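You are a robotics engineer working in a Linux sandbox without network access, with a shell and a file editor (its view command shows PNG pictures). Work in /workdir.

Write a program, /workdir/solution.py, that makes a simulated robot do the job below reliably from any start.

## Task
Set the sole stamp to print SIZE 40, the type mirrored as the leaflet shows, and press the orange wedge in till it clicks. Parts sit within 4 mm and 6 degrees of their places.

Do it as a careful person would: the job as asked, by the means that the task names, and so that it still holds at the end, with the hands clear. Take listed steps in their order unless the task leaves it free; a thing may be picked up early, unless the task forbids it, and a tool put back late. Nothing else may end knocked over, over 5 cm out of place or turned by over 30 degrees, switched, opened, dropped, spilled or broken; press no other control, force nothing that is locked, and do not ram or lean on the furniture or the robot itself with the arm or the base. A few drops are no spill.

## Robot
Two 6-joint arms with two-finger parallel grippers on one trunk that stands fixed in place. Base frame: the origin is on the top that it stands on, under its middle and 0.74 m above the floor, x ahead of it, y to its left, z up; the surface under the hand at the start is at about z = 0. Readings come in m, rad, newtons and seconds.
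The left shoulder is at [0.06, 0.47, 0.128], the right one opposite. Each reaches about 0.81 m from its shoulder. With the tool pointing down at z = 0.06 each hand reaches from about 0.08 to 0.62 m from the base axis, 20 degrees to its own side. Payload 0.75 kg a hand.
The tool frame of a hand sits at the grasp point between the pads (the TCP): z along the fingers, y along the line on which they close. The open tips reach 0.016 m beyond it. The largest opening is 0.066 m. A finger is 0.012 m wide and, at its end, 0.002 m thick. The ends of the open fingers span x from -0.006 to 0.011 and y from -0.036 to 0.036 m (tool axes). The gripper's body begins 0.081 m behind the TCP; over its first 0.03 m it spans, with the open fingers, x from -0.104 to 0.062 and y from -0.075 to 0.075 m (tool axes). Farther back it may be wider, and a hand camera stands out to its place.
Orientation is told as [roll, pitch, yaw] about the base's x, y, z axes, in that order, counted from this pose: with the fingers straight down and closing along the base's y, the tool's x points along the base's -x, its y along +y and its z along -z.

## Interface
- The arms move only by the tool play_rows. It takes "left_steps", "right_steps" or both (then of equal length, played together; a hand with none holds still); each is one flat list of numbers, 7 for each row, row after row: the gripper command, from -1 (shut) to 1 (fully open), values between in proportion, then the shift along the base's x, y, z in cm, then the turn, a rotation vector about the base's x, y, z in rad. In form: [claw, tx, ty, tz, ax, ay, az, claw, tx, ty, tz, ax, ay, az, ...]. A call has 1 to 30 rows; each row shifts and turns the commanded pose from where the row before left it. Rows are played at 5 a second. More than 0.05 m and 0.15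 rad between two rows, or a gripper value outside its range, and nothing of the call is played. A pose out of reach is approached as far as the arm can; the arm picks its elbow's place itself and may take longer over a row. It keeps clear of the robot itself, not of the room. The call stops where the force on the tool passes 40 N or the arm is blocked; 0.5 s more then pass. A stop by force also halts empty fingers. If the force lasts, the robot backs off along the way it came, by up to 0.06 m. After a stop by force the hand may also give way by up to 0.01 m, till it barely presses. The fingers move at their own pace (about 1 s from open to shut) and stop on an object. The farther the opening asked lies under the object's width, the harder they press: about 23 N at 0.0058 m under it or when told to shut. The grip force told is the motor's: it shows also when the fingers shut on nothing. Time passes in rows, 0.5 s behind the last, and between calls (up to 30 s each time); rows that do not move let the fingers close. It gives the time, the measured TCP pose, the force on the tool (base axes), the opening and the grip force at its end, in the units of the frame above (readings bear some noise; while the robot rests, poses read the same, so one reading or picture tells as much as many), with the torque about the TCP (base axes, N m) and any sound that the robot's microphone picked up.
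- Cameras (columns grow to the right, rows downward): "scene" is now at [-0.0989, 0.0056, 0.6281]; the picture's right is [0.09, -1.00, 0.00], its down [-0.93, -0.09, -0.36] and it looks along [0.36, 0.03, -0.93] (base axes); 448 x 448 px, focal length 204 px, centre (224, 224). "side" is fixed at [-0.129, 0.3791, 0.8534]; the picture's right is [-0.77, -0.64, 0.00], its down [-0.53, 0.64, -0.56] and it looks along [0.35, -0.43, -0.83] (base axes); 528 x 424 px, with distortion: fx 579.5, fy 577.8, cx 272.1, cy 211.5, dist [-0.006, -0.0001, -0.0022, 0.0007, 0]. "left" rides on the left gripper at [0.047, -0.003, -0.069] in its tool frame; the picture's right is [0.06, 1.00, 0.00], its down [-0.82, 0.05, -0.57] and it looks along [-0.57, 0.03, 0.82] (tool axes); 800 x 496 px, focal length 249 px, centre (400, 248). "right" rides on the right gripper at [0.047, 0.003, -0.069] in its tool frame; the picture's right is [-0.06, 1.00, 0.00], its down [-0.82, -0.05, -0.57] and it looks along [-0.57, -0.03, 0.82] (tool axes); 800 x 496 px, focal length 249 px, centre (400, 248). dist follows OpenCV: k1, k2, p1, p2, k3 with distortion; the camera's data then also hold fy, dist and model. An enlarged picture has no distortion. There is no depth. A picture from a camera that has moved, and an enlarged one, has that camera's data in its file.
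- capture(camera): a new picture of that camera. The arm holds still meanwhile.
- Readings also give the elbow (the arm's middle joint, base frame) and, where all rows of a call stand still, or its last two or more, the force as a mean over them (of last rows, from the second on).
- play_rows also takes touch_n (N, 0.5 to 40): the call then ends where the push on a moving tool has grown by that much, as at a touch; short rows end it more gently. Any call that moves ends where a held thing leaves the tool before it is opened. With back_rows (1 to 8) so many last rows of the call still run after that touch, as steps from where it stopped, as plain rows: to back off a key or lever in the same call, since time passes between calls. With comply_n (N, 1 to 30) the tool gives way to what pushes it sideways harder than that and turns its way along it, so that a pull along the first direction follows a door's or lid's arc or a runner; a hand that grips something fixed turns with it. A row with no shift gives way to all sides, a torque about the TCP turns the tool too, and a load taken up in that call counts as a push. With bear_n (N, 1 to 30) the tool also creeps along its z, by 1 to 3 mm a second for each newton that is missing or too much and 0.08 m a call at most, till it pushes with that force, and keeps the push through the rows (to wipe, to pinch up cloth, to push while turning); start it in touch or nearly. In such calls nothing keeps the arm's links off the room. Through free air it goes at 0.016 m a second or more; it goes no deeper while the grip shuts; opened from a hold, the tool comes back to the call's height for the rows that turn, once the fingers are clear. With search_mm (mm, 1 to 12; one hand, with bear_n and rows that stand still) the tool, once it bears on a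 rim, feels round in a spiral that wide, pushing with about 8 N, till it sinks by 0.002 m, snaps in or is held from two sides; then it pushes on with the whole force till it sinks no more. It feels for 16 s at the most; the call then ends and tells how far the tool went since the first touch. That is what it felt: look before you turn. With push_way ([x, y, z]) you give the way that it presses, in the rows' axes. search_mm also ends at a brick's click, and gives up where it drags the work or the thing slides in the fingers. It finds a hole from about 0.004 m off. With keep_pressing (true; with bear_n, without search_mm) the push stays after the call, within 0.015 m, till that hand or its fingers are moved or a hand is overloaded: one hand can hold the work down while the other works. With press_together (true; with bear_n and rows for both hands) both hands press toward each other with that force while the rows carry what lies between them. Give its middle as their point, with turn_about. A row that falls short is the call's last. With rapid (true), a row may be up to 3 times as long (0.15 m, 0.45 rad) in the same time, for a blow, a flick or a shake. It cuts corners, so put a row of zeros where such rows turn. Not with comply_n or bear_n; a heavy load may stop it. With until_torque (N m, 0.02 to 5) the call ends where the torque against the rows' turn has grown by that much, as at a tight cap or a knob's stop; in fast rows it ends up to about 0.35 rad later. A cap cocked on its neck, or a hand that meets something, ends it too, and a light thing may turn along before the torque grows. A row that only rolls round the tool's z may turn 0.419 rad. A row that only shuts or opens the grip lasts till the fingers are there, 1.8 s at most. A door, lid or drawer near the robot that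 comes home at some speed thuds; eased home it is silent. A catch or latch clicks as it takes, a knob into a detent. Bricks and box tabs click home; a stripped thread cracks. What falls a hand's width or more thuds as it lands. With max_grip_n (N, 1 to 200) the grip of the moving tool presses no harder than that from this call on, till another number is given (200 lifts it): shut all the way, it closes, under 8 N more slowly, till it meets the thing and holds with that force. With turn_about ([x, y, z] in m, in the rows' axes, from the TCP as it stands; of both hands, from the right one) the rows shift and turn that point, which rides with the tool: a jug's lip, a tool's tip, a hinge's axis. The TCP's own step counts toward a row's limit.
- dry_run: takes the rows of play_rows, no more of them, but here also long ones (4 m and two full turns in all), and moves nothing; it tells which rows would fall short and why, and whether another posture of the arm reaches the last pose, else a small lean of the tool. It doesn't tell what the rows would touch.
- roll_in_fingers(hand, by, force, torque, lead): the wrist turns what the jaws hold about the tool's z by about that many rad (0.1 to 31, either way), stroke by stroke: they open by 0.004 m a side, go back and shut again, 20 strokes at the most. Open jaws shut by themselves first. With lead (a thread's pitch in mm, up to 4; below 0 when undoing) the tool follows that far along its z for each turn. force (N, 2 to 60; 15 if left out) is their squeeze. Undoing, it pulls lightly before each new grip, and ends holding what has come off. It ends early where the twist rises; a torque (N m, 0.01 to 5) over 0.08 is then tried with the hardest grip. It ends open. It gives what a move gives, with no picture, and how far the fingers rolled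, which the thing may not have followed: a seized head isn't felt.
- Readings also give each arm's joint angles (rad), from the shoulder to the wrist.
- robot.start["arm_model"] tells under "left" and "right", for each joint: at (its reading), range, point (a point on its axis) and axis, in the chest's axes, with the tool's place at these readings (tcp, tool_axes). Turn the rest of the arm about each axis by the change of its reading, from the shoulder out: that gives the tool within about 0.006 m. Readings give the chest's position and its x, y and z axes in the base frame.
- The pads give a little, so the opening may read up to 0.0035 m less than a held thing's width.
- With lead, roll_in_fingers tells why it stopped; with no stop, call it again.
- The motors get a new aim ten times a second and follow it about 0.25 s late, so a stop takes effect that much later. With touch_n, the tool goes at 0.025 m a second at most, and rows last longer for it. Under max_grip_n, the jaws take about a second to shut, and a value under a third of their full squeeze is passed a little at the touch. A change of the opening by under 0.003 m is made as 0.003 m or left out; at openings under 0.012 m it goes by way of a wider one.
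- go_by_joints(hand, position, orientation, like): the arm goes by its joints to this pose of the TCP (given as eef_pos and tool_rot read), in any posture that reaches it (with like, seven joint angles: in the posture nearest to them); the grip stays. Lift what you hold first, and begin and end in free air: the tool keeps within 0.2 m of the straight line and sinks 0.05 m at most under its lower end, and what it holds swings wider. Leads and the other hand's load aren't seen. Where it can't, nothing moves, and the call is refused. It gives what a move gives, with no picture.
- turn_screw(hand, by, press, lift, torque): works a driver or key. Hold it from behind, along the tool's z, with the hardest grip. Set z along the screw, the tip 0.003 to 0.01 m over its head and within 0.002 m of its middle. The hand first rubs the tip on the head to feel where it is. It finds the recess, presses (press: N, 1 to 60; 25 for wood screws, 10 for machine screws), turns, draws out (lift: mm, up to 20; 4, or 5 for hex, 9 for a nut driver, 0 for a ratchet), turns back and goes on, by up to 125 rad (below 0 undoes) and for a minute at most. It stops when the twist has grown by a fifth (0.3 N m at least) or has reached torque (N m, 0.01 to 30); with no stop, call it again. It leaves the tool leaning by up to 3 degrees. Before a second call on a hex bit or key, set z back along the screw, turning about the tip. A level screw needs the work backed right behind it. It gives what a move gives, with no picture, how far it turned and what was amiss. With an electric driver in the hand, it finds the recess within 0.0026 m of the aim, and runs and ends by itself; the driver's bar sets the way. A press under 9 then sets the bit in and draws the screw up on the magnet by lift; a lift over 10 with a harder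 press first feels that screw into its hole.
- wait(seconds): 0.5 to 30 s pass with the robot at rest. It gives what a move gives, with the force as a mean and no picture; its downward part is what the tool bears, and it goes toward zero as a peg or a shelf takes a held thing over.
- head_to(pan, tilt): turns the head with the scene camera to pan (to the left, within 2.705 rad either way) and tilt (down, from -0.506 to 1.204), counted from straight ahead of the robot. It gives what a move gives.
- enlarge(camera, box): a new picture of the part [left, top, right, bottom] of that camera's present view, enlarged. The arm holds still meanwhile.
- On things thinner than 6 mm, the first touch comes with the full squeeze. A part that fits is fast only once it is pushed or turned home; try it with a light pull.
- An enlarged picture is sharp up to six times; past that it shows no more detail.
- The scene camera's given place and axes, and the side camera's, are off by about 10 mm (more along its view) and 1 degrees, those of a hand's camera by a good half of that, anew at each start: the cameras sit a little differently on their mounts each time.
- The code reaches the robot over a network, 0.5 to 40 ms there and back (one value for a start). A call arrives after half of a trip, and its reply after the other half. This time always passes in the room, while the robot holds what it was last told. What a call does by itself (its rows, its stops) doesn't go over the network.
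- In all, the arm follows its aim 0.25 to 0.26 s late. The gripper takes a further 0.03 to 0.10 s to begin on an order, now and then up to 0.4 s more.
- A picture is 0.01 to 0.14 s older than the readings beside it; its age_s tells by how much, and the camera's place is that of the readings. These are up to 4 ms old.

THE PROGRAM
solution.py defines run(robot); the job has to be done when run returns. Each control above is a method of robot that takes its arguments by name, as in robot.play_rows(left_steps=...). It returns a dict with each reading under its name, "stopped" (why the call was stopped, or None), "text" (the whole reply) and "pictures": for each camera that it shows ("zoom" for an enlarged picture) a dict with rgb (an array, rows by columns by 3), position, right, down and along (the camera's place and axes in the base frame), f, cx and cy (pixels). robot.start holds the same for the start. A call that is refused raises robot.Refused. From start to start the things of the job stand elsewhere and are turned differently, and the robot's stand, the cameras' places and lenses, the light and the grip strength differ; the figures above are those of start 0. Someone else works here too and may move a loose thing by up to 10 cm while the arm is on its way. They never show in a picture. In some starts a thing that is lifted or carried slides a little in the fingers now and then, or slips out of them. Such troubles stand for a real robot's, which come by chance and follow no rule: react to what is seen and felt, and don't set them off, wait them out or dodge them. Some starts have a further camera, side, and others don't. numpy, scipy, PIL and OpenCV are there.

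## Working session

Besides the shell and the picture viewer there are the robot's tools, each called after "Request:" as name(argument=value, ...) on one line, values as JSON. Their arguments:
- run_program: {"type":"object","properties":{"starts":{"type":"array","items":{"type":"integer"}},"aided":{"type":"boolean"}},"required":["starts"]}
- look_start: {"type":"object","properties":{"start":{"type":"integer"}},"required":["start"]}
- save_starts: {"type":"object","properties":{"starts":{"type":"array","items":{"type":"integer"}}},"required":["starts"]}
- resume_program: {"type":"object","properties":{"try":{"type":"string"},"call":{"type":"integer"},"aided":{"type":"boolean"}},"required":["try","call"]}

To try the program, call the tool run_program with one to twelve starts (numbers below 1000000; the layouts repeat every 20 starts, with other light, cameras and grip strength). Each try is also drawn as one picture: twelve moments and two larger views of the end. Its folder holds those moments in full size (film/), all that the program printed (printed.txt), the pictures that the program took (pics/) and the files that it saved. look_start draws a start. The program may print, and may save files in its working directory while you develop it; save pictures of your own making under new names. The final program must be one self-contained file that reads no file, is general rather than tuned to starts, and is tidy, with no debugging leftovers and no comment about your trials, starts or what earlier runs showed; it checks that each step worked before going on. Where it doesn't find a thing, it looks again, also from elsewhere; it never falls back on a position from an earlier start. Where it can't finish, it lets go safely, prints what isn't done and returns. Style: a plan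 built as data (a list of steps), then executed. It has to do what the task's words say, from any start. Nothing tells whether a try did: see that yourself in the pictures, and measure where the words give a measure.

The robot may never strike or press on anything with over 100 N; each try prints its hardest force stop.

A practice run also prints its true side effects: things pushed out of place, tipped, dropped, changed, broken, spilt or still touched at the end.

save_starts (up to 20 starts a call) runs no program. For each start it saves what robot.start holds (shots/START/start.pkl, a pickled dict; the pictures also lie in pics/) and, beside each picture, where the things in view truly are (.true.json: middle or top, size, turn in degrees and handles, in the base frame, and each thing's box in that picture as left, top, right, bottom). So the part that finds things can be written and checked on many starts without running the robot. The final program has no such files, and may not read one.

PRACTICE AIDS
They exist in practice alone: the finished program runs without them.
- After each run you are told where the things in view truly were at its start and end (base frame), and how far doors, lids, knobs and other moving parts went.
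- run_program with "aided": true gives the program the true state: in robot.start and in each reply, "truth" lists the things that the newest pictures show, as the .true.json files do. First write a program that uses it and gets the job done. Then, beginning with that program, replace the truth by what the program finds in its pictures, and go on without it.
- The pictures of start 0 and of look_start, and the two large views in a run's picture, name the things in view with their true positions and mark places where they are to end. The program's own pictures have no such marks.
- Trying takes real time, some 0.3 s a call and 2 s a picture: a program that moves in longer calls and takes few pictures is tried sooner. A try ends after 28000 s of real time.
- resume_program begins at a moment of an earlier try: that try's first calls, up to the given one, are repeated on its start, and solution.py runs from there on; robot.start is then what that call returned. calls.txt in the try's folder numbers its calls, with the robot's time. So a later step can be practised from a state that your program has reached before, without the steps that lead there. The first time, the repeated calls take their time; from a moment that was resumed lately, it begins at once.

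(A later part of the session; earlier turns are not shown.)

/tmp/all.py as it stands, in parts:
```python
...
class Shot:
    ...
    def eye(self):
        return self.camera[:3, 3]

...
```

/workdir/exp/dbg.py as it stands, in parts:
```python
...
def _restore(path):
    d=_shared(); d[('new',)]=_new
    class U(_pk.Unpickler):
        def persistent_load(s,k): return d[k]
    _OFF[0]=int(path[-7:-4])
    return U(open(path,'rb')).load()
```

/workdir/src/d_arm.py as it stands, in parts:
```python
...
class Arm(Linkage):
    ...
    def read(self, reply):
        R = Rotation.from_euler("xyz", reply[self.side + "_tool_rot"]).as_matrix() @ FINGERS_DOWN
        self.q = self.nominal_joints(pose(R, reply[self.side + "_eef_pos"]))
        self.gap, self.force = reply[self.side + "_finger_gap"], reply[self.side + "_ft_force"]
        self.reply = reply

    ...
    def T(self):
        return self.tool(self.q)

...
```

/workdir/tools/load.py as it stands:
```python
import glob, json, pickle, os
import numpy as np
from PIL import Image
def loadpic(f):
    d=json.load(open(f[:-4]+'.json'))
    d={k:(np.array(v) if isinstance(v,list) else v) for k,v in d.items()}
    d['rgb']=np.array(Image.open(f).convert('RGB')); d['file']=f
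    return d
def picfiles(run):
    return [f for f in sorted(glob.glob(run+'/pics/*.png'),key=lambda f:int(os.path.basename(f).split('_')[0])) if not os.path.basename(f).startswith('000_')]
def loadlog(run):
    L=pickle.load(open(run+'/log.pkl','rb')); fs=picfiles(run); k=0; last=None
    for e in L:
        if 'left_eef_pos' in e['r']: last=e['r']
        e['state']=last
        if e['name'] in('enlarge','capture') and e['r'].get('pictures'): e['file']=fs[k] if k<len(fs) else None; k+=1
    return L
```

```bash
cd /workdir && cat src/f_pieces.py src/a_geometry.py; cat tools/dev.py exp/rec.py exp/dbg.py tools/build.sh tools/resume.sh
```

```text
# ---------------------------------------------------------------- telling the pieces apart

@dataclass
class Reading:
    """One way to understand what a shot shows: this part at this pose."""

    part: Part
    T: np.ndarray
    score: float


KINDS = {"brass": [part for part in PARTS.values() if len(part.strokes)],
         "orange": [PARTS["wedge"]], "grey": [PARTS["spacer"]]}
BLANKS = {"brass": [Body(block((-half, -11, -13), (half, 11, 13)).corners, BRASS) for half in (6, 7.8, 9.6)],
          "orange": [Body(PARTS["wedge"].corners * (1, 1, end), ORANGE) for end in (1, -1)],
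          "grey": [Body(PARTS["spacer"].solids[0].corners, None)]}
QUARTER_TURNS = sorted((pose(np.round(R)) for R in Rotation.create_group("O").as_matrix()), key=np.trace)[::-1]
LEVELS = (0, BOARD.height, HOLDER.height - HOLDER.slot[2], HOLDER.tab.high[2] + HOLDER.height, HOLDER.height)


def kind_of(part):
    return next(kind for kind, parts in KINDS.items() if part in parts)


def upward(T):
    """The signed axis of a block that points up most nearly."""
    k = np.argmax(np.abs(T[2, :3]))
    return np.eye(3)[k] * np.sign(T[2, k])


def lean(T):
    return angle(T[:3, :3] @ upward(T), Z)


def levelled(T):
    return pose(turn_onto(T[:3, :3] @ upward(T), Z) @ T[:3, :3], T[:3, 3])


def steadied(T):
    """T levelled, unless it leans more than a fit can be off."""
    return levelled(T) if lean(T) < 6 * DEG else T


def lowest(solid, T):
    return apply(T, solid.corners)[:, 2].min()


def alike(part, A, B, within=25 * DEG):
    """Whether two poses turn a part the same way, as far as that can matter."""
    relative = A[:3, :3].T @ B[:3, :3]
    sideways = abs(relative[0, 0]) if part.two_way else relative[0, 0]
    return min(sideways, relative[2, 2]) > np.cos(within)


def resting_poses(solid, T, eye, floor):
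    """T moved along the line of sight to each level on which the solid can lie."""
    sight, found = T[:3, 3] - eye, []
    for level in LEVELS:
        resting = shifted(T, sight * (level - lowest(solid, T)) / sight[2])
        inner = apply(resting, solid.corners * (1 - 3 * MM / solid.high))
        under = floor(inner)
        if np.all(under < inner[:, 2]) and (not found or under.max() > level - 1 * MM):
            found.append(resting)
    return found or [T]


def come_to_rest(solid, T, eye, floor):
    return min(resting_poses(solid, T, eye, floor), key=lambda resting: norm(resting[:3, 3] - T[:3, 3]))


def leaning(T, floor):
    """The poses in which a block at T would lean on a step of the floor, or along a groove in it."""
    bearings = np.arange(0, 360, 15) * DEG
    heights = floor(T[:3, 3] + 18 * MM * np.array([rot(Z * a) @ X for a in bearings]))
    step, groove = (heights @ np.exp(1j * waves * bearings) for waves in (1, 2))
    ways = [np.angle(step)] * int(abs(step) > 5 * MM)
    ways += [np.angle(-groove) / 2, np.angle(-groove) / 2 + np.pi] * int(abs(groove) > 70 * MM)
    return [nudged(T, np.r_[0, 0, 0, rot(Z * way) @ Y * -20 * DEG]) for way in ways]


def rest_prior(tilt=1 * DEG):
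    return stiffness((0.02, 0.02, 2 * MM), (tilt, tilt, 20 * DEG))


def glyph_mismatch(shot, part, T, others=()):
    """How badly the thin dark marks on a type's faces agree with its glyph, from 0 to 1."""
    eye = apply(inv(T), shot.eye)
    grid = np.mgrid[-1:1:21j, -1:1:21j].reshape(2, -1).T
    wrong = total = 1e-9
    for axis in range(3):
        side = np.sign(eye[axis])
        points = np.insert(grid, axis, side, axis=1) * (part.size / 2 - 1.3 * MM * (np.arange(3) != axis))
        sight = unit(eye - points.mean(axis=0))
        shown = shot.shows(apply(T, points), others)
        if side * sight[axis] < 0.2 or shown.sum() < 40:
            continue
        level = sample(shot.log, shot.project(apply(T, points))[None])[0, :, :2].mean(axis=1)
        bright = np.percentile(level[shown], 80)
        level = np.where(shown, np.minimum(level, bright), bright).reshape(21, 21)
        reach = 3.2 * MM / (side * sight[axis]) / np.delete(part.size / 20, axis)
        around = cv2.morphologyEx(level, cv2.MORPH_CLOSE, np.ones(2 * reach.astype(int) + 1))
        points, dark = points[shown], np.clip(((around - level).ravel()[shown] - 0.15) / 0.35, 0, 1)
        expected = np.zeros(len(points))
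        if axis == 2 and side > 0:
            flat = [p - (p @ sight)[..., None] * sight for p in (points, *part.strokes.transpose(1, 0, 2))]
            blur = 0.3 * MM + 1.5 / shot.scale_at(T[:3, 3])
            expected = np.clip(0.5 + (part.STROKE - segment_distance(*flat).min(axis=1)) / blur, 0, 1)
        weight = 1.0 if axis == 2 else 0.4
        wrong += weight * np.sum((dark - expected) ** 2)
        total += weight * len(points)
    return wrong / total


def judged(shot, part, fit, others=()):
    """A fit as a reading, scored by its edges and by its glyph."""
    marks = glyph_mismatch(shot, part, fit.T, others) if len(part.strokes) else 0
    return Reading(part, fit.T, fit.support - 2 * marks)


def polished(shot, reading, others, T):
    """A weak reading after a wider search for its edges round T, where that betters it."""
    if reading.score > 0.55:
        return reading
    fit = locate(shot, reading.part, steadied(T), rest_prior(), 4 * MM, 0, 0, others, keep=2)
    return max(reading, judged(shot, reading.part, fit, others), key=lambda reading: reading.score)


def read_box(shot, kind, size, T, prior, others=()):
    """The readings, best first, of a block of about this size at T."""
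    found = []
    step = np.clip(1.2 * MM * shot.scale_at(T[:3, 3]), 2.5, 7)
    for part in KINDS[kind]:
        tried = []
        for quarter in QUARTER_TURNS:
            start = T @ quarter
            fits = np.abs(np.abs(quarter[:3, :3]) @ part.size - size).max() < 3.2 * MM
            if fits and not any(alike(part, start, other) for other in tried):
                tried.append(start)
                fit = refine(shot, part, start, prior, (step, 0.6 * step, 2), others)
                found.append(judged(shot, part, fit, others))
    return sorted(found, key=lambda reading: -reading.score)


def silhouette_starts(shot, kind, votes, point):
    """Blocks near a point, lying every way, whose silhouettes gather most votes."""
    zoom, centre = 1.2 / MM / shot.scale_at(point), shot.project(point)
    patch = cv2.warpAffine(votes, np.column_stack([zoom * np.eye(2), 48 - zoom * centre]), (97, 97))
    starts = []
    for R in (np.eye(3), rot(X * np.pi / 2), rot(Y * np.pi / 2)):
        tried = []
        for blank, yaw in itertools.product(BLANKS[kind], np.arange(0, 180, 10) * DEG):
            T = pose(rot(Z * yaw) @ R, point)
            corners = 16 * (zoom * (shot.project(apply(T, blank.corners)) - centre) + 30)
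            template = cv2.fillConvexPoly(np.zeros((61, 61), np.float32),
                                          cv2.convexHull(corners.astype(np.int32)), 1, shift=4)
            _, score, _, where = cv2.minMaxLoc(cv2.matchTemplate(patch, template, cv2.TM_CCORR))
            T[:3, 3] = shot.on_level(centre + (np.array(where) - 18) / zoom, point[2])
            tried.append((score, yaw, blank, T))
        kept = []
        for start in sorted(tried, key=lambda start: -start[0]):
            if len(kept) < 4 and all(abs(wrap(2 * (start[1] - other[1]))) > 30 * DEG for other in kept):
                kept.append(start)
        starts += kept
    best = max(start[0] for start in starts)
    return [(blank, T) for score, _, blank, T in starts if score > 0.7 * best]


def read_blob(shot, kind, votes, point, floor, others=()):
    """The readings, best first, of the piece that a blob of votes round a point shows."""
    step = np.clip(2.5 * MM * shot.scale_at(point), 4, 14)
    boxes = []
    for blank, flat in silhouette_starts(shot, kind, votes, point):
        starts = [(T, 1 * DEG) for T in resting_poses(blank, flat, shot.eye, floor)]
        starts += [(resting_poses(blank, T, shot.eye, floor)[0], 12 * DEG) for T in leaning(flat, floor)]
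        for T, tilt in starts:
            fit = refine(shot, blank, T, rest_prior(tilt), (step, step, 0.6 * step, 0.4 * step, 2), others,
                         stretchy=kind == "brass")
            if tilt < 2 * DEG or lean(fit.T) > 8 * DEG:
                boxes.append((fit.support, 2 * blank.high * (fit.stretch, 1, 1), tilt,
                              come_to_rest(blank, fit.T, shot.eye, floor)))
    found, tried = [], []
    for support, size, tilt, T in sorted(boxes, key=lambda box: -box[0]):
        shape = T[:3, :3] * size @ T[:3, :3].T
        if support > 0.3 and len(tried) < 3 and all(np.abs(shape - other).max() > 1.2 * MM for other in tried):
            tried.append(shape)
            readings = read_box(shot, kind, size, T, rest_prior(tilt), others)
            found += [polished(shot, reading, others, reading.T) for reading in readings[:2]] + readings[2:]
    for reading in found:
        reading.score -= 0.08 * (lean(reading.T) > 6 * DEG)
    return sorted(found, key=lambda reading: -reading.score)


def thickest(shot, mask, least=3.3 * MM):
    """The point over the table at which a mask is thickest, or None where it is too thin for a piece."""
    depth = cv2.distanceTransform(np.pad(mask, 1).astype(np.uint8), cv2.DIST_L2, 3)[1:-1, 1:-1]
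    _, radius, _, pixel = cv2.minMaxLoc(depth)
    point = shot.on_level(np.array(pixel), 0.015)
    return point if radius > least * shot.scale_at(point) else None


def piece_masks(shot, point):
    """The masks of the three kinds of piece, with the glyphs filled in at the scale of that point."""
    masks = hues(shot)
    masks["brass"] = morph(masks["brass"], cv2.MORPH_CLOSE, 4 * MM * shot.scale_at(point))
    return {kind: masks[kind] for kind in KINDS}


def specks(mask, area):
    """The mask without its blobs of more than this area."""
    _, labels, stats, _ = cv2.connectedComponentsWithStats(morph(mask, cv2.MORPH_OPEN, 3).astype(np.uint8))
    return (labels > 0) & (stats[labels, cv2.CC_STAT_AREA] < area)


def seems_there(shot, masks, piece):
    """Whether a piece's upper face shows in its colour, or lies outside the shot."""
    up = upward(piece.T)
    points = (box_corners(-piece.model.size, piece.model.size) * (1 - abs(up)) / 5 + up * piece.model.size / 2)
    pixels = shot.project(apply(piece.T, points))
    mask = masks[kind_of(piece.model)].astype(np.float32)
    return not shot.inside(pixels).all() or sample(mask, pixels[None]).mean() > 0.55
import itertools
import re
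from dataclasses import dataclass, replace

import cv2
import numpy as np
from scipy.optimize import least_squares, linear_sum_assignment
from scipy.spatial import ConvexHull
from scipy.spatial.transform import Rotation

MM = 0.001
DEG = np.pi / 180
X, Y, Z = np.eye(3)


# ---------------------------------------------------------------- rigid poses

def rot(vector):
    return cv2.Rodrigues(np.asarray(vector, float))[0]


def rotvec(R):
    cosine = (R[0, 0] + R[1, 1] + R[2, 2] - 1) / 2
    if cosine < -0.9:
        return Rotation.from_matrix(R[:3, :3]).as_rotvec()
    sines = np.array([R[2, 1] - R[1, 2], R[0, 2] - R[2, 0], R[1, 0] - R[0, 1]]) / 2
    return unit(sines) * np.arctan2(norm(sines), cosine)


def pose(R=None, p=(0, 0, 0)):
    T = np.eye(4)
    if R is not None:
        T[:3, :3] = R
    T[:3, 3] = p
    return T


def level_pose(x, y, z, yaw):
    return pose(rot(Z * yaw), (x, y, z))


def heading(T):
    return float(np.arctan2(T[1, 0], T[0, 0]))


def inv(T):
    return pose(T[:3, :3].T, -T[:3, :3].T @ T[:3, 3])


def apply(T, points):
    return np.asarray(points) @ T[:3, :3].T + T[:3, 3]


def nudged(T, change):
    """T turned about its own origin by change[3:] and shifted by change[:3]."""
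    return pose(rot(change[3:]) @ T[:3, :3], T[:3, 3] + change[:3])


def shifted(T, shift):
    return pose(T[:3, :3], T[:3, 3] + shift)


def difference(A, B):
    """The change for which nudged(B, change) is A."""
    return np.r_[A[:3, 3] - B[:3, 3], rotvec(A[:3, :3] @ B[:3, :3].T)]


def close_to(A, B, shift, turn):
    change = difference(A, B)
    return norm(change[:3]) < shift and norm(change[3:]) < turn


def steps_between(A, B, shift, turn):
    """Poses that lead straight from A to B in steps of less than this shift and this turn."""
    change = difference(B, A)
    count = int(max(norm(change[:3]) / shift, norm(change[3:]) / turn)) + 1
    return [nudged(A, change * (k + 1) / count) for k in range(count)]


def norm(v):
    return float(np.linalg.norm(v))


def unit(v):
    return v / np.maximum(np.linalg.norm(v, axis=-1, keepdims=True), 1e-12)


def angle(a, b):
    return float(np.arccos(np.clip(unit(a) @ unit(b), -1, 1)))


def wrap(a):
    return (a + np.pi) % (2 * np.pi) - np.pi


def turn_onto(a, b):
    """The shortest rotation that takes direction a to direction b."""
    return rot(unit(np.cross(a, b)) * angle(a, b))


def box_corners(low, high):
    return np.array(list(itertools.product(*zip(low, high))), float)


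def directions(vectors):
    """The distinct lines along which these vectors run."""
    kept = []
    for way in unit(vectors):
        if all(abs(way @ other) < 0.9999 for other in kept):
            kept.append(way)
    return np.array(kept)


class Solid:
    """A convex body: its corners, face planes and sharp edges."""

    def __init__(self, points):
        points = np.asarray(points, float)
        hull = ConvexHull(points)
        self.corners = points[hull.vertices]
        self.low, self.high = self.corners.min(axis=0), self.corners.max(axis=0)
        planes = []
        for plane in hull.equations:
            if not any(plane[:3] @ other[:3] > 0.9999 for other in planes):
                planes.append(plane)
        self.planes = np.array(planes)
        on = np.abs(self.heights(self.corners)) < 2e-5
        edges, faces = [], []
        for i, j in itertools.combinations(range(len(self.corners)), 2):
            shared = np.flatnonzero(on[i] & on[j])
            if len(shared) == 2:
                edges.append(self.corners[[i, j]])
                faces.append(shared)
        self.edges, self.edge_faces = np.array(edges), np.array(faces)
        self.normals = directions(self.planes[:, :3])
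        self.ways = directions(self.edges[:, 1] - self.edges[:, 0])

    def heights(self, points):
        return points @ self.planes[:, :3].T + self.planes[:, 3]

    def hides(self, eye, points, margin=0.0):
        """Which points the body, grown by margin, covers as seen from eye."""
        start = self.heights(eye) - margin
        slope = self.heights(points) - margin - start
        with np.errstate(divide="ignore", invalid="ignore"):
            cross = -start / slope
        enter = np.where(slope < 0, cross, -np.inf).max(axis=1)
        leave = np.where(slope >= 0, cross, np.inf).min(axis=1)
        return np.maximum(enter, 0) < np.minimum(leave, 1)


def block(low, high):
    """A box between two corners that are given in mm."""
    return Solid(box_corners(low, high) * MM)


class Placed:
    """A solid at a pose, or swept from there to a second one, that wants a margin round it."""

    def __init__(self, solid, T, margin=0.0, until=None):
        self.corners = apply(T, solid.corners)
        self.normals, self.ways = solid.normals @ T[:3, :3].T, solid.ways @ T[:3, :3].T
        if until is not None:
            way = unit(until[:3, 3] - T[:3, 3])
            self.corners = np.vstack([self.corners, apply(until, solid.corners)])
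            self.normals = np.vstack([self.normals, np.cross(self.ways, way)])
            self.ways = np.vstack([self.ways, way])
        self.margin = margin
        self.low, self.high = self.corners.min(axis=0) - margin, self.corners.max(axis=0) + margin

    def gap(self, other):
        """The widest gap along any separating axis, less both margins."""
        across = np.cross(self.ways[:, None], other.ways[None]).reshape(-1, 3)
        axes = np.vstack([self.normals, other.normals, across])
        axes = unit(axes[np.einsum("ij,ij->i", axes, axes) > 1e-4])
        mine, theirs = self.corners @ axes.T, other.corners @ axes.T
        apart = np.maximum(mine.min(axis=0) - theirs.max(axis=0), theirs.min(axis=0) - mine.max(axis=0))
        return apart.max() - self.margin - other.margin


class Obstacles:
    def __init__(self, bodies):
        self.bodies = list(bodies)
        self.low = np.array([body.low for body in self.bodies])
        self.high = np.array([body.high for body in self.bodies])

    def clearance(self, movers, enough=12 * MM, too_little=0.0):
        """The least gap between the movers and the obstacles, exact between the two limits."""
        least = enough
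        for mover in movers:
            bounds = np.maximum(self.low - mover.high, mover.low - self.high).max(axis=1)
            for k in np.argsort(bounds):
                if bounds[k] >= least or least < too_little:
                    break
                least = min(least, mover.gap(self.bodies[k]))
        return least
import sys,glob; sys.path.insert(0,'/workdir/tools')
from load import *
for _f in sorted(glob.glob('/workdir/src/*.py')): exec(compile(open(_f).read(),_f,'exec'))
np.set_printoptions(precision=2,suppress=True,linewidth=200)
def draw(shot,items,im=None,k=1):
    if im is None: im=cv2.resize(np.clip(shot.rgb,0,255).astype('u1'),None,fx=k,fy=k,interpolation=cv2.INTER_CUBIC)
    for model,T,*c in items:
        for l in model.lines(apply(np.linalg.inv(T),shot.eye)):
            u=(shot.project(apply(T,np.array(l[:2])))+0.5)*k-0.5
            if np.abs(u).max()<1e5: cv2.line(im,*[tuple((x*16).astype(int).tolist()) for x in u],c[0] if c else (255,0,0),1,cv2.LINE_AA,4)
    return im
def grid(ims,cols,out='/tmp/a.png',size=None):
    if size: ims=[cv2.resize(i,size,interpolation=cv2.INTER_AREA) for i in ims]
    h=max(i.shape[0] for i in ims); w=max(i.shape[1] for i in ims); W=np.zeros((h*((len(ims)+cols-1)//cols),w*cols,3),'u1')
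    for k,i in enumerate(ims): W[(k//cols)*h:(k//cols)*h+i.shape[0],(k%cols)*w:(k%cols)*w+i.shape[1]]=i
    Image.fromarray(W).save(out)
def label(im,t):
    im=np.ascontiguousarray(im); cv2.putText(im,t,(2,12),cv2.FONT_HERSHEY_SIMPLEX,0.42,(255,0,255),1,cv2.LINE_AA); return im
def true_holder(truth):
    th=[t for t in truth if t['name']=='type holder'][0]; Rh=rot(Z*th['yaw']*DEG)
    return pose(Rh,np.array(th['centre'])*[1,1,0]+Rh@[0,-0.015,0.028])
exec(compile(open('/workdir/exp/dbg.py').read().split('import pickle as _pk, os as _os')[1],'dbg','exec')); import pickle as _pk; _REC=[None]
def state(run,n):
    fs=[f for f in sorted(glob.glob(run+'/state_*.pkl')) if int(f[-7:-4])<=n]; return _restore(fs[-1])
def shot_at(job,L,n):
    e=L[n]; cam=e['kw']['camera']; pic=loadpic(e['file'])
    if cam=='scene': return Shot(pic,job.head.camera(None,job.head.errors)),None
    arm=job.arms[cam=='right']; arm.read(e['state'])
    return Shot(pic,arm.camera(arm.q,arm.errors),[(s,T,0.7*MM) for s,T in finger_solids(arm.T,arm.gap)]),arm
def rel(T): return f'{T[:3,3]/MM} up{upward(T).astype(int)} lean{lean(T)/DEG:.1f} hd{heading(T)/DEG:.1f}'
def rd(r): return f'{r.part.name}:{"xyz"[np.abs(upward(r.T)).argmax()]}{int(upward(r.T).sum()):+d}={r.score:.2f}'
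_NAME={'Z':'letter z','S':'letter s','E':'letter e','I':'letter i','4':'figure four','0':'figure nought','spacer':'type spacer','wedge':'lock wedge','7':'figure seven','R':'letter r','3':'figure three','L':'letter l'}


import pickle as _pickle
class Recorder:
    def __init__(s,robot):
        s._r=robot; s.start=robot.start; s.Refused=robot.Refused; s.log=[]; s.tag=None; s._add('start',{},robot.start)
    def _add(s,name,kw,r):
        d={k:v for k,v in r.items() if k!='pictures'}
        d['pictures']={c:{k:v for k,v in p.items() if k!='rgb'} for c,p in r.get('pictures',{}).items()}
        s.log.append(dict(n=len(s.log),name=name,kw=kw,r=d,tag=s.tag))
    def __getattr__(s,name):
        f=getattr(s._r,name)
        def call(**kw):
            r=f(**kw); s._add(name,kw,r); return r
        return call
    def save(s,**extra):
        _pickle.dump(s.log,open('log.pkl','wb'))
        if extra: _pickle.dump(extra,open('extra.pkl','wb'))


import time as _time, traceback as _tb
np.set_printoptions(precision=1,suppress=True,linewidth=220)
_REC=[None]; _LINES=[]
def _say(*a):
    _LINES.append(f'[{len(_REC[0].log)-1+_OFF[0]}] '+' '.join(str(x) for x in a))
def _rel(T): return f'{T[:3,3]/MM} up{upward(T).astype(int)} lean{lean(T)/DEG:.1f} hd{heading(T)/DEG:.1f}'
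def _rd(r): return f'{r.part.name}:{"xyz"[np.abs(upward(r.T)).argmax()]}{int(upward(r.T).sum()):+d}={r.score:.2f}'
def _pc(p): return f'{p.model.name} {_rel(p.T)} '+' '.join(_rd(r) for r in sorted(p.readings,key=lambda r:-r.score)[:3])
_NAME={'Z':'letter z','S':'letter s','E':'letter e','I':'letter i','4':'figure four','0':'figure nought','spacer':'type spacer','wedge':'lock wedge','7':'figure seven','R':'letter r','3':'figure three','L':'letter l'}
def _err(part,T):
    for t in _REC[0].log[-1]['r'].get('truth') or []:
        if t['name'].startswith(_NAME[part.name]): return f"ERR{(T[:3,3]-t['centre'])/MM} tilt {angle(T[:3,2],Z)/DEG:.0f}/{t['tilt']}"
    return ''
def _hook(cls,name,after=None,before=None):
    f=getattr(cls,name)
    def g(self,*a,**k):
        if before: before(self,*a,**k)
        r=f(self,*a,**k)
        if after: after(self,r,*a,**k)
        return r
    setattr(cls,name,g)
_hook(Calibration,'add',lambda s,r,v,t,sh,fit:_say('sight',getattr(v,'side','head'),type(t.model).__name__ if t else 'fingers',f'{fit.support:.2f} {fit.seen:.2f}',(difference(fit.T,t.T if t else v.T))*1000))
_hook(Calibration,'solve',lambda s,r:_LINES.__setitem__(-1,_LINES[-1]+f' chi {r.max():.1f}/{len(r)}'))
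_hook(Observer,'calibrate',lambda s,r:[_say('errors',v.errors*1000) for v in s.arms+[s.head]]+[_say('holder',_rel(s.world.holder.T))])
_hook(Observer,'survey',lambda s,r:[_say('  survey',_pc(p),s.world.sure_of(p),_err(p.model,p.T)) for p in s.world.pieces if p not in _B['old']]+[_say('  gone',p.model.name) for p in _B['old'] if p not in s.world.pieces],lambda s:_B.update(old=list(s.world.pieces)))
_hook(Observer,'search',None,lambda s,n:_say('SEARCH',n))
_hook(Observer,'inspect',None,lambda s,p:_say('inspect',p.model.name))
_B={}
_hook(Observer,'reread',lambda s,r,a,p:_say('examined',_pc(p),'moved',difference(p.T,_B['T'])*1000,_err(p.model,p.T),('inholder '+_rel(shifted(s.world.in_holder(p),-X*place_of(p.model.name)))) if p in s.world.in_slot() and p.model.name in ROW else ''),lambda s,a,p:_B.update(T=p.T))
_hook(Observer,'belies',lambda s,r,a,p:_say('  BELIED' if r else '  kept',p.model.name,'moved',difference(p.T,_B['T'])*1000,_err(p.model,p.T),('inholder '+_rel(shifted(s.world.in_holder(p),-X*place_of(p.model.name)))) if p in s.world.in_slot() and p.model.name in ROW else ''),lambda s,a,p:_B.update(T=p.T))
_hook(World,'move_holder',None,lambda s,T:_say('  holder moved',difference(T,s.holder.T)*1000))
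_hook(Planner,'next_grip',lambda s,g:_say('PLAN',s.part.name,g.arm.side,'slot' if g.into_slot else 'down '+_rel(g.target),f'pitch {angle((s.piece.T@g.hold)[:3,2],-Z)/DEG:.0f} tip',apply(g.hold,FINGERTIP)/MM,f'open {g.opening/MM:.0f} cost {g.cost/MM:.1f}'))
_rl=Observer.refit_load; Observer.refit_load=lambda s,*a:_rl(*a)
_hook(Observer,'refit_load',lambda s,r,sh,T,p,h:_say('  load',difference(inv(r),inv(h))*1000,f'gap {s.load.grip.arm.gap/MM:.1f}',_err(p,T@inv(r)),'score %.2f'%judged(sh,p,refine(sh,p,T@inv(r),stiffness(1e-4,1e-3),(2,)),()).score))
def _gl(s,r,goal,step=0,free=True):
    if not free: _say('  contact glide miss',s.miss(goal)*1000,'F',np.array(s.reply[s.side+'_ft_force']))
_hook(Arm,'glide',_gl)
_hook(Arm,'settle',lambda s,r,goal,*a,**k:_say('  settled',s.miss(goal)*1000))
_hook(Arm,'open_to',lambda s,r,o,h=None:_say(f'  gap {s.gap/MM:.1f} asked {o/MM:.0f} force',s.reply[s.side+'_grip_force']))
def _pl(s,r,*a,**k):
    if 'heard' in s.reply['text']: _say('  HEARD',[l for l in s.reply['text'].split('\n') if 'heard' in l])
    extra=[l for l in s.reply['text'].split('\n') if not l.startswith(('left_','right_','clock','chest','head'))]
    extra=[l for l in extra if l.strip() and not l.startswith('Played')]
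    if extra and (s.reply.get('sound') or s.reply.get('sounds') or any('short' in l or 'sound' in l.lower() for l in extra)): _say('  TEXT',extra)
_hook(Arm,'play',_pl)
_TI=Trouble.__init__
def _ti(self,*a): _say('TROUBLE',*a); _TI(self,*a)
Trouble.__init__=_ti
_hook(Arm,'push',lambda s,r,f:_say('  push',s.side,apply(s.T,FINGERTIP)/MM,s.force,'clicks',s.clicks,[t['tilt'] for t in s.reply.get('truth') or [] if t['name']=='lock wedge']))
_hook(Arm,'back_off',lambda s,r,h:_say('  back_off',apply(s.T,FINGERTIP)/MM))
_hook(Job,'check_row',None,lambda s,c:_say('CHECK',c))
_hook(Job,'let_go',None,lambda s:_say('LETGO',s.load and (s.load.piece.model.name,s.load.grip.arm.gap)))
_hook(Job,'clear_holder',None,lambda s:_say('CLEAR HOLDER'))
_hook(Observer,'fallen',lambda s,r,p:_say('  fallen',None if r is None else (apply(inv(s.world.holder.T),r).min(axis=0)/MM,apply(inv(s.world.holder.T),r).max(axis=0)/MM)))
_hook(Planner,'blind_grip',lambda s,g,o:_say('BLIND',g.arm.side,'tip',apply(inv(s.world.holder.T)@s.piece.T@g.hold,FINGERTIP)/MM,'closing',(inv(s.world.holder.T)@s.piece.T@g.hold)[:3,1],f'pitch {angle((s.piece.T@g.hold)[:3,2],-Z)/DEG:.0f} open {g.opening/MM:.0f} cost {g.cost/MM:.1f}',_rel(g.target)))
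def _finish(robot):
    open('trace.txt','w').write('\n'.join(_LINES)+'\n'); robot.save()


import pickle as _pk, os as _os
def _shared():
    d={('part',k):v for k,v in PARTS.items()}; d.update({('m','H'):HOLDER,('m','B'):BOARD,('m','L'):LEAFLET,('robot',):_REC[0]})
    d.update({('cls',k):v for k,v in globals().items() if isinstance(v,type) and v.__module__==Job.__module__}); return d
def _dump(job):
    ids={id(v):k for k,v in _shared().items()}
    class P(_pk.Pickler):
        def persistent_id(s,o): return ids.get(id(o))
        def reducer_override(s,o):
            if id(type(o)) in ids: return _new,(type(o),),o.__dict__
            return NotImplemented
    ids[id(_new)]=('new',)
    ls=[(v,v.lens,getattr(v,'reply',None)) for v in job.arms+([job.head] if job.head else [])]
    for v,l,r in ls:
        v.lens=dict(l,rgb=np.zeros(np.shape(l['rgb'])[:2]+(0,)))
        if r: v.reply={k:x for k,x in r.items() if k not in('pictures','truth')}
    try:
        with open(f'state_{len(_REC[0].log)-1+_OFF[0]:03d}.pkl','wb') as f: P(f).dump(job)
    finally:
        for v,l,r in ls: v.lens=l
def _new(c): return c.__new__(c)
_OFF=[0]
def _restore(path):
    d=_shared(); d[('new',)]=_new
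    class U(_pk.Unpickler):
        def persistent_load(s,k): return d[k]
    _OFF[0]=int(path[-7:-4])
    return U(open(path,'rb')).load()
#!/bin/sh
cd /workdir; if [ -z "$1" ]; then cat src/*.py > solution.py; else cat src/*.py exp/rec.py exp/dbg.py exp/$1.py > solution.py; fi; python3 -c "import solution" && wc -l solution.py
#!/bin/sh
# usage: resume.sh RUN STATE  -> solution.py continuing from that dumped state
cd /workdir; cat src/*.py exp/rec.py exp/dbg.py exp/e6.py > solution.py
cat >> solution.py <<X
_JI=Job.__init__
def _ji(self,robot):
    self.move_failed=${3:-False}
    self.__dict__.update(_restore('/workdir/runs/$1/state_$2.pkl').__dict__)
    for arm in self.arms:
        if arm.side+'_eef_pos' in robot.start: arm.read(robot.start)
Job.__init__=_ji
X
python3 -c "import solution" && wc -l solution.py
```

```bash
cd /workdir && ls runs | tail -8 && ls runs/036_start107 | grep state | tr '\n' ' ' && cat > /tmp/t.py <<'E'
exec(open('/workdir/tools/dev.py').read())
for f in sorted(glob.glob('runs/036_start107/state_*.pkl')):
    j=_restore(f)
    print(f[-7:-4],[(p.model.name,'%.0e'%np.abs(p.T[:3,:3].T@p.T[:3,:3]-np.eye(3)).max()) for p in j.world.pieces if p.model.name in('0','4')],'holder %.0e'%np.abs(j.world.holder.T[:3,:3].T@j.world.holder.T[:3,:3]-np.eye(3)).max())
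for r in sorted(glob.glob('runs/033_*')):
    f=sorted(glob.glob(r+'/state_*.pkl'))[-1]; j=_restore(f)
    print(r,f[-7:-4],max(np.abs(p.T[:3,:3].T@p.T[:3,:3]-np.eye(3)).max() for p in j.world.pieces))
E
python3 /tmp/t.py
```

```text
033_start107
033_start108
033_start109
033_start110
033_start111
034_start107
035_start107
036_start107
state_1007.pkl state_117.pkl state_149.pkl state_160.pkl state_183.pkl state_197.pkl state_215.pkl state_308.pkl state_311.pkl state_335.pkl state_348.pkl state_370.pkl state_462.pkl state_465.pkl state_489.pkl state_503.pkl state_524.pkl state_616.pkl state_619.pkl state_643.pkl state_656.pkl state_677.pkl state_680.pkl state_684.pkl state_690.pkl state_693.pkl state_786.pkl state_793.pkl state_816.pkl state_831.pkl state_852.pkl state_945.pkl state_949.pkl state_972.pkl state_986.pkl 007 [('0', '2e-08'), ('4', '3e-10')] holder 4e-15
117 [('4', '1e-13'), ('0', '8e-13')] holder 2e-15
149 [('4', '1e-13'), ('0', '8e-13')] holder 3e-15
160 [('4', '2e-12'), ('0', '1e-11')] holder 3e-15
183 [('4', '7e-11'), ('0', '1e-10')] holder 3e-15
197 [('4', '7e-11'), ('0', '6e-10')] holder 4e-15
215 [('4', '4e-10'), ('0', '5e-09')] holder 3e-15
308 [('4', '4e-10'), ('0', '5e-09')] holder 3e-15
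311 [('4', '4e-10'), ('0', '5e-09')] holder 3e-15
335 [('4', '2e-08'), ('0', '5e-08')] holder 4e-15
348 [('4', '2e-08'), ('0', '2e-07')] holder 4e-15
370 [('4', '9e-08'), ('0', '2e-06')] holder 4e-15
462 [('4', '9e-08'), ('0', '2e-06')] holder 4e-15
465 [('4', '9e-08'), ('0', '2e-06')] holder 4e-15
489 [('4', '3e-06'), ('0', '2e-05')] holder 4e-15
503 [('4', '3e-06'), ('0', '1e-04')] holder 4e-15
524 [('4', '2e-05'), ('0', '9e-04')] holder 4e-15
616 [('4', '2e-05'), ('0', '9e-04')] holder 4e-15
619 [('4', '2e-05'), ('0', '9e-04')] holder 4e-15
643 [('4', '8e-04'), ('0', '8e-03')] holder 4e-15
656 [('4', '8e-04'), ('0', '4e-02')] holder 4e-15
677 [('4', '5e-03'), ('0', '4e-01')] holder 5e-15
680 [('4', '5e-03')] holder 5e-15
684 [('4', '1e-02'), ('0', '9e-16')] holder 5e-15
690 [('0', '1e-13'), ('4', '9e-16')] holder 3e-15
693 [('0', '1e-13'), ('4', '9e-16')] holder 3e-15
786 [('0', '1e-13'), ('4', '9e-16')] holder 3e-15
793 [('0', '1e-13'), ('4', '9e-16')] holder 3e-15
816 [('0', '1e-12'), ('4', '2e-13')] holder 2e-15
831 [('0', '5e-12'), ('4', '2e-13')] holder 2e-15
852 [('0', '4e-11'), ('4', '1e-12')] holder 3e-15
945 [('0', '4e-11'), ('4', '1e-12')] holder 3e-15
949 [('0', '4e-11'), ('4', '1e-12')] holder 3e-15
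972 [('0', '4e-10'), ('4', '5e-11')] holder 4e-15
986 [('0', '2e-09'), ('4', '5e-11')] holder 3e-15
runs/033_start100 253 2.734538031567979e-07
runs/033_start101 301 2.6717056522684857e-07
runs/033_start102 243 3.613447394634761e-07
runs/033_start103 339 1.8255525024990504e-07
runs/033_start104 319 1.2225021977577582e-06
runs/033_start105 274 2.199709290273688e-07
runs/033_start106 260 7.535153159210495e-07
runs/033_start107 451 0.005361075629336964
runs/033_start108 340 3.0620014056514933e-06
runs/033_start109 353 1.251707890670417e-07
runs/033_start110 272 2.1450597142980143e-07
runs/033_start111 330 6.79138282722036e-07
```

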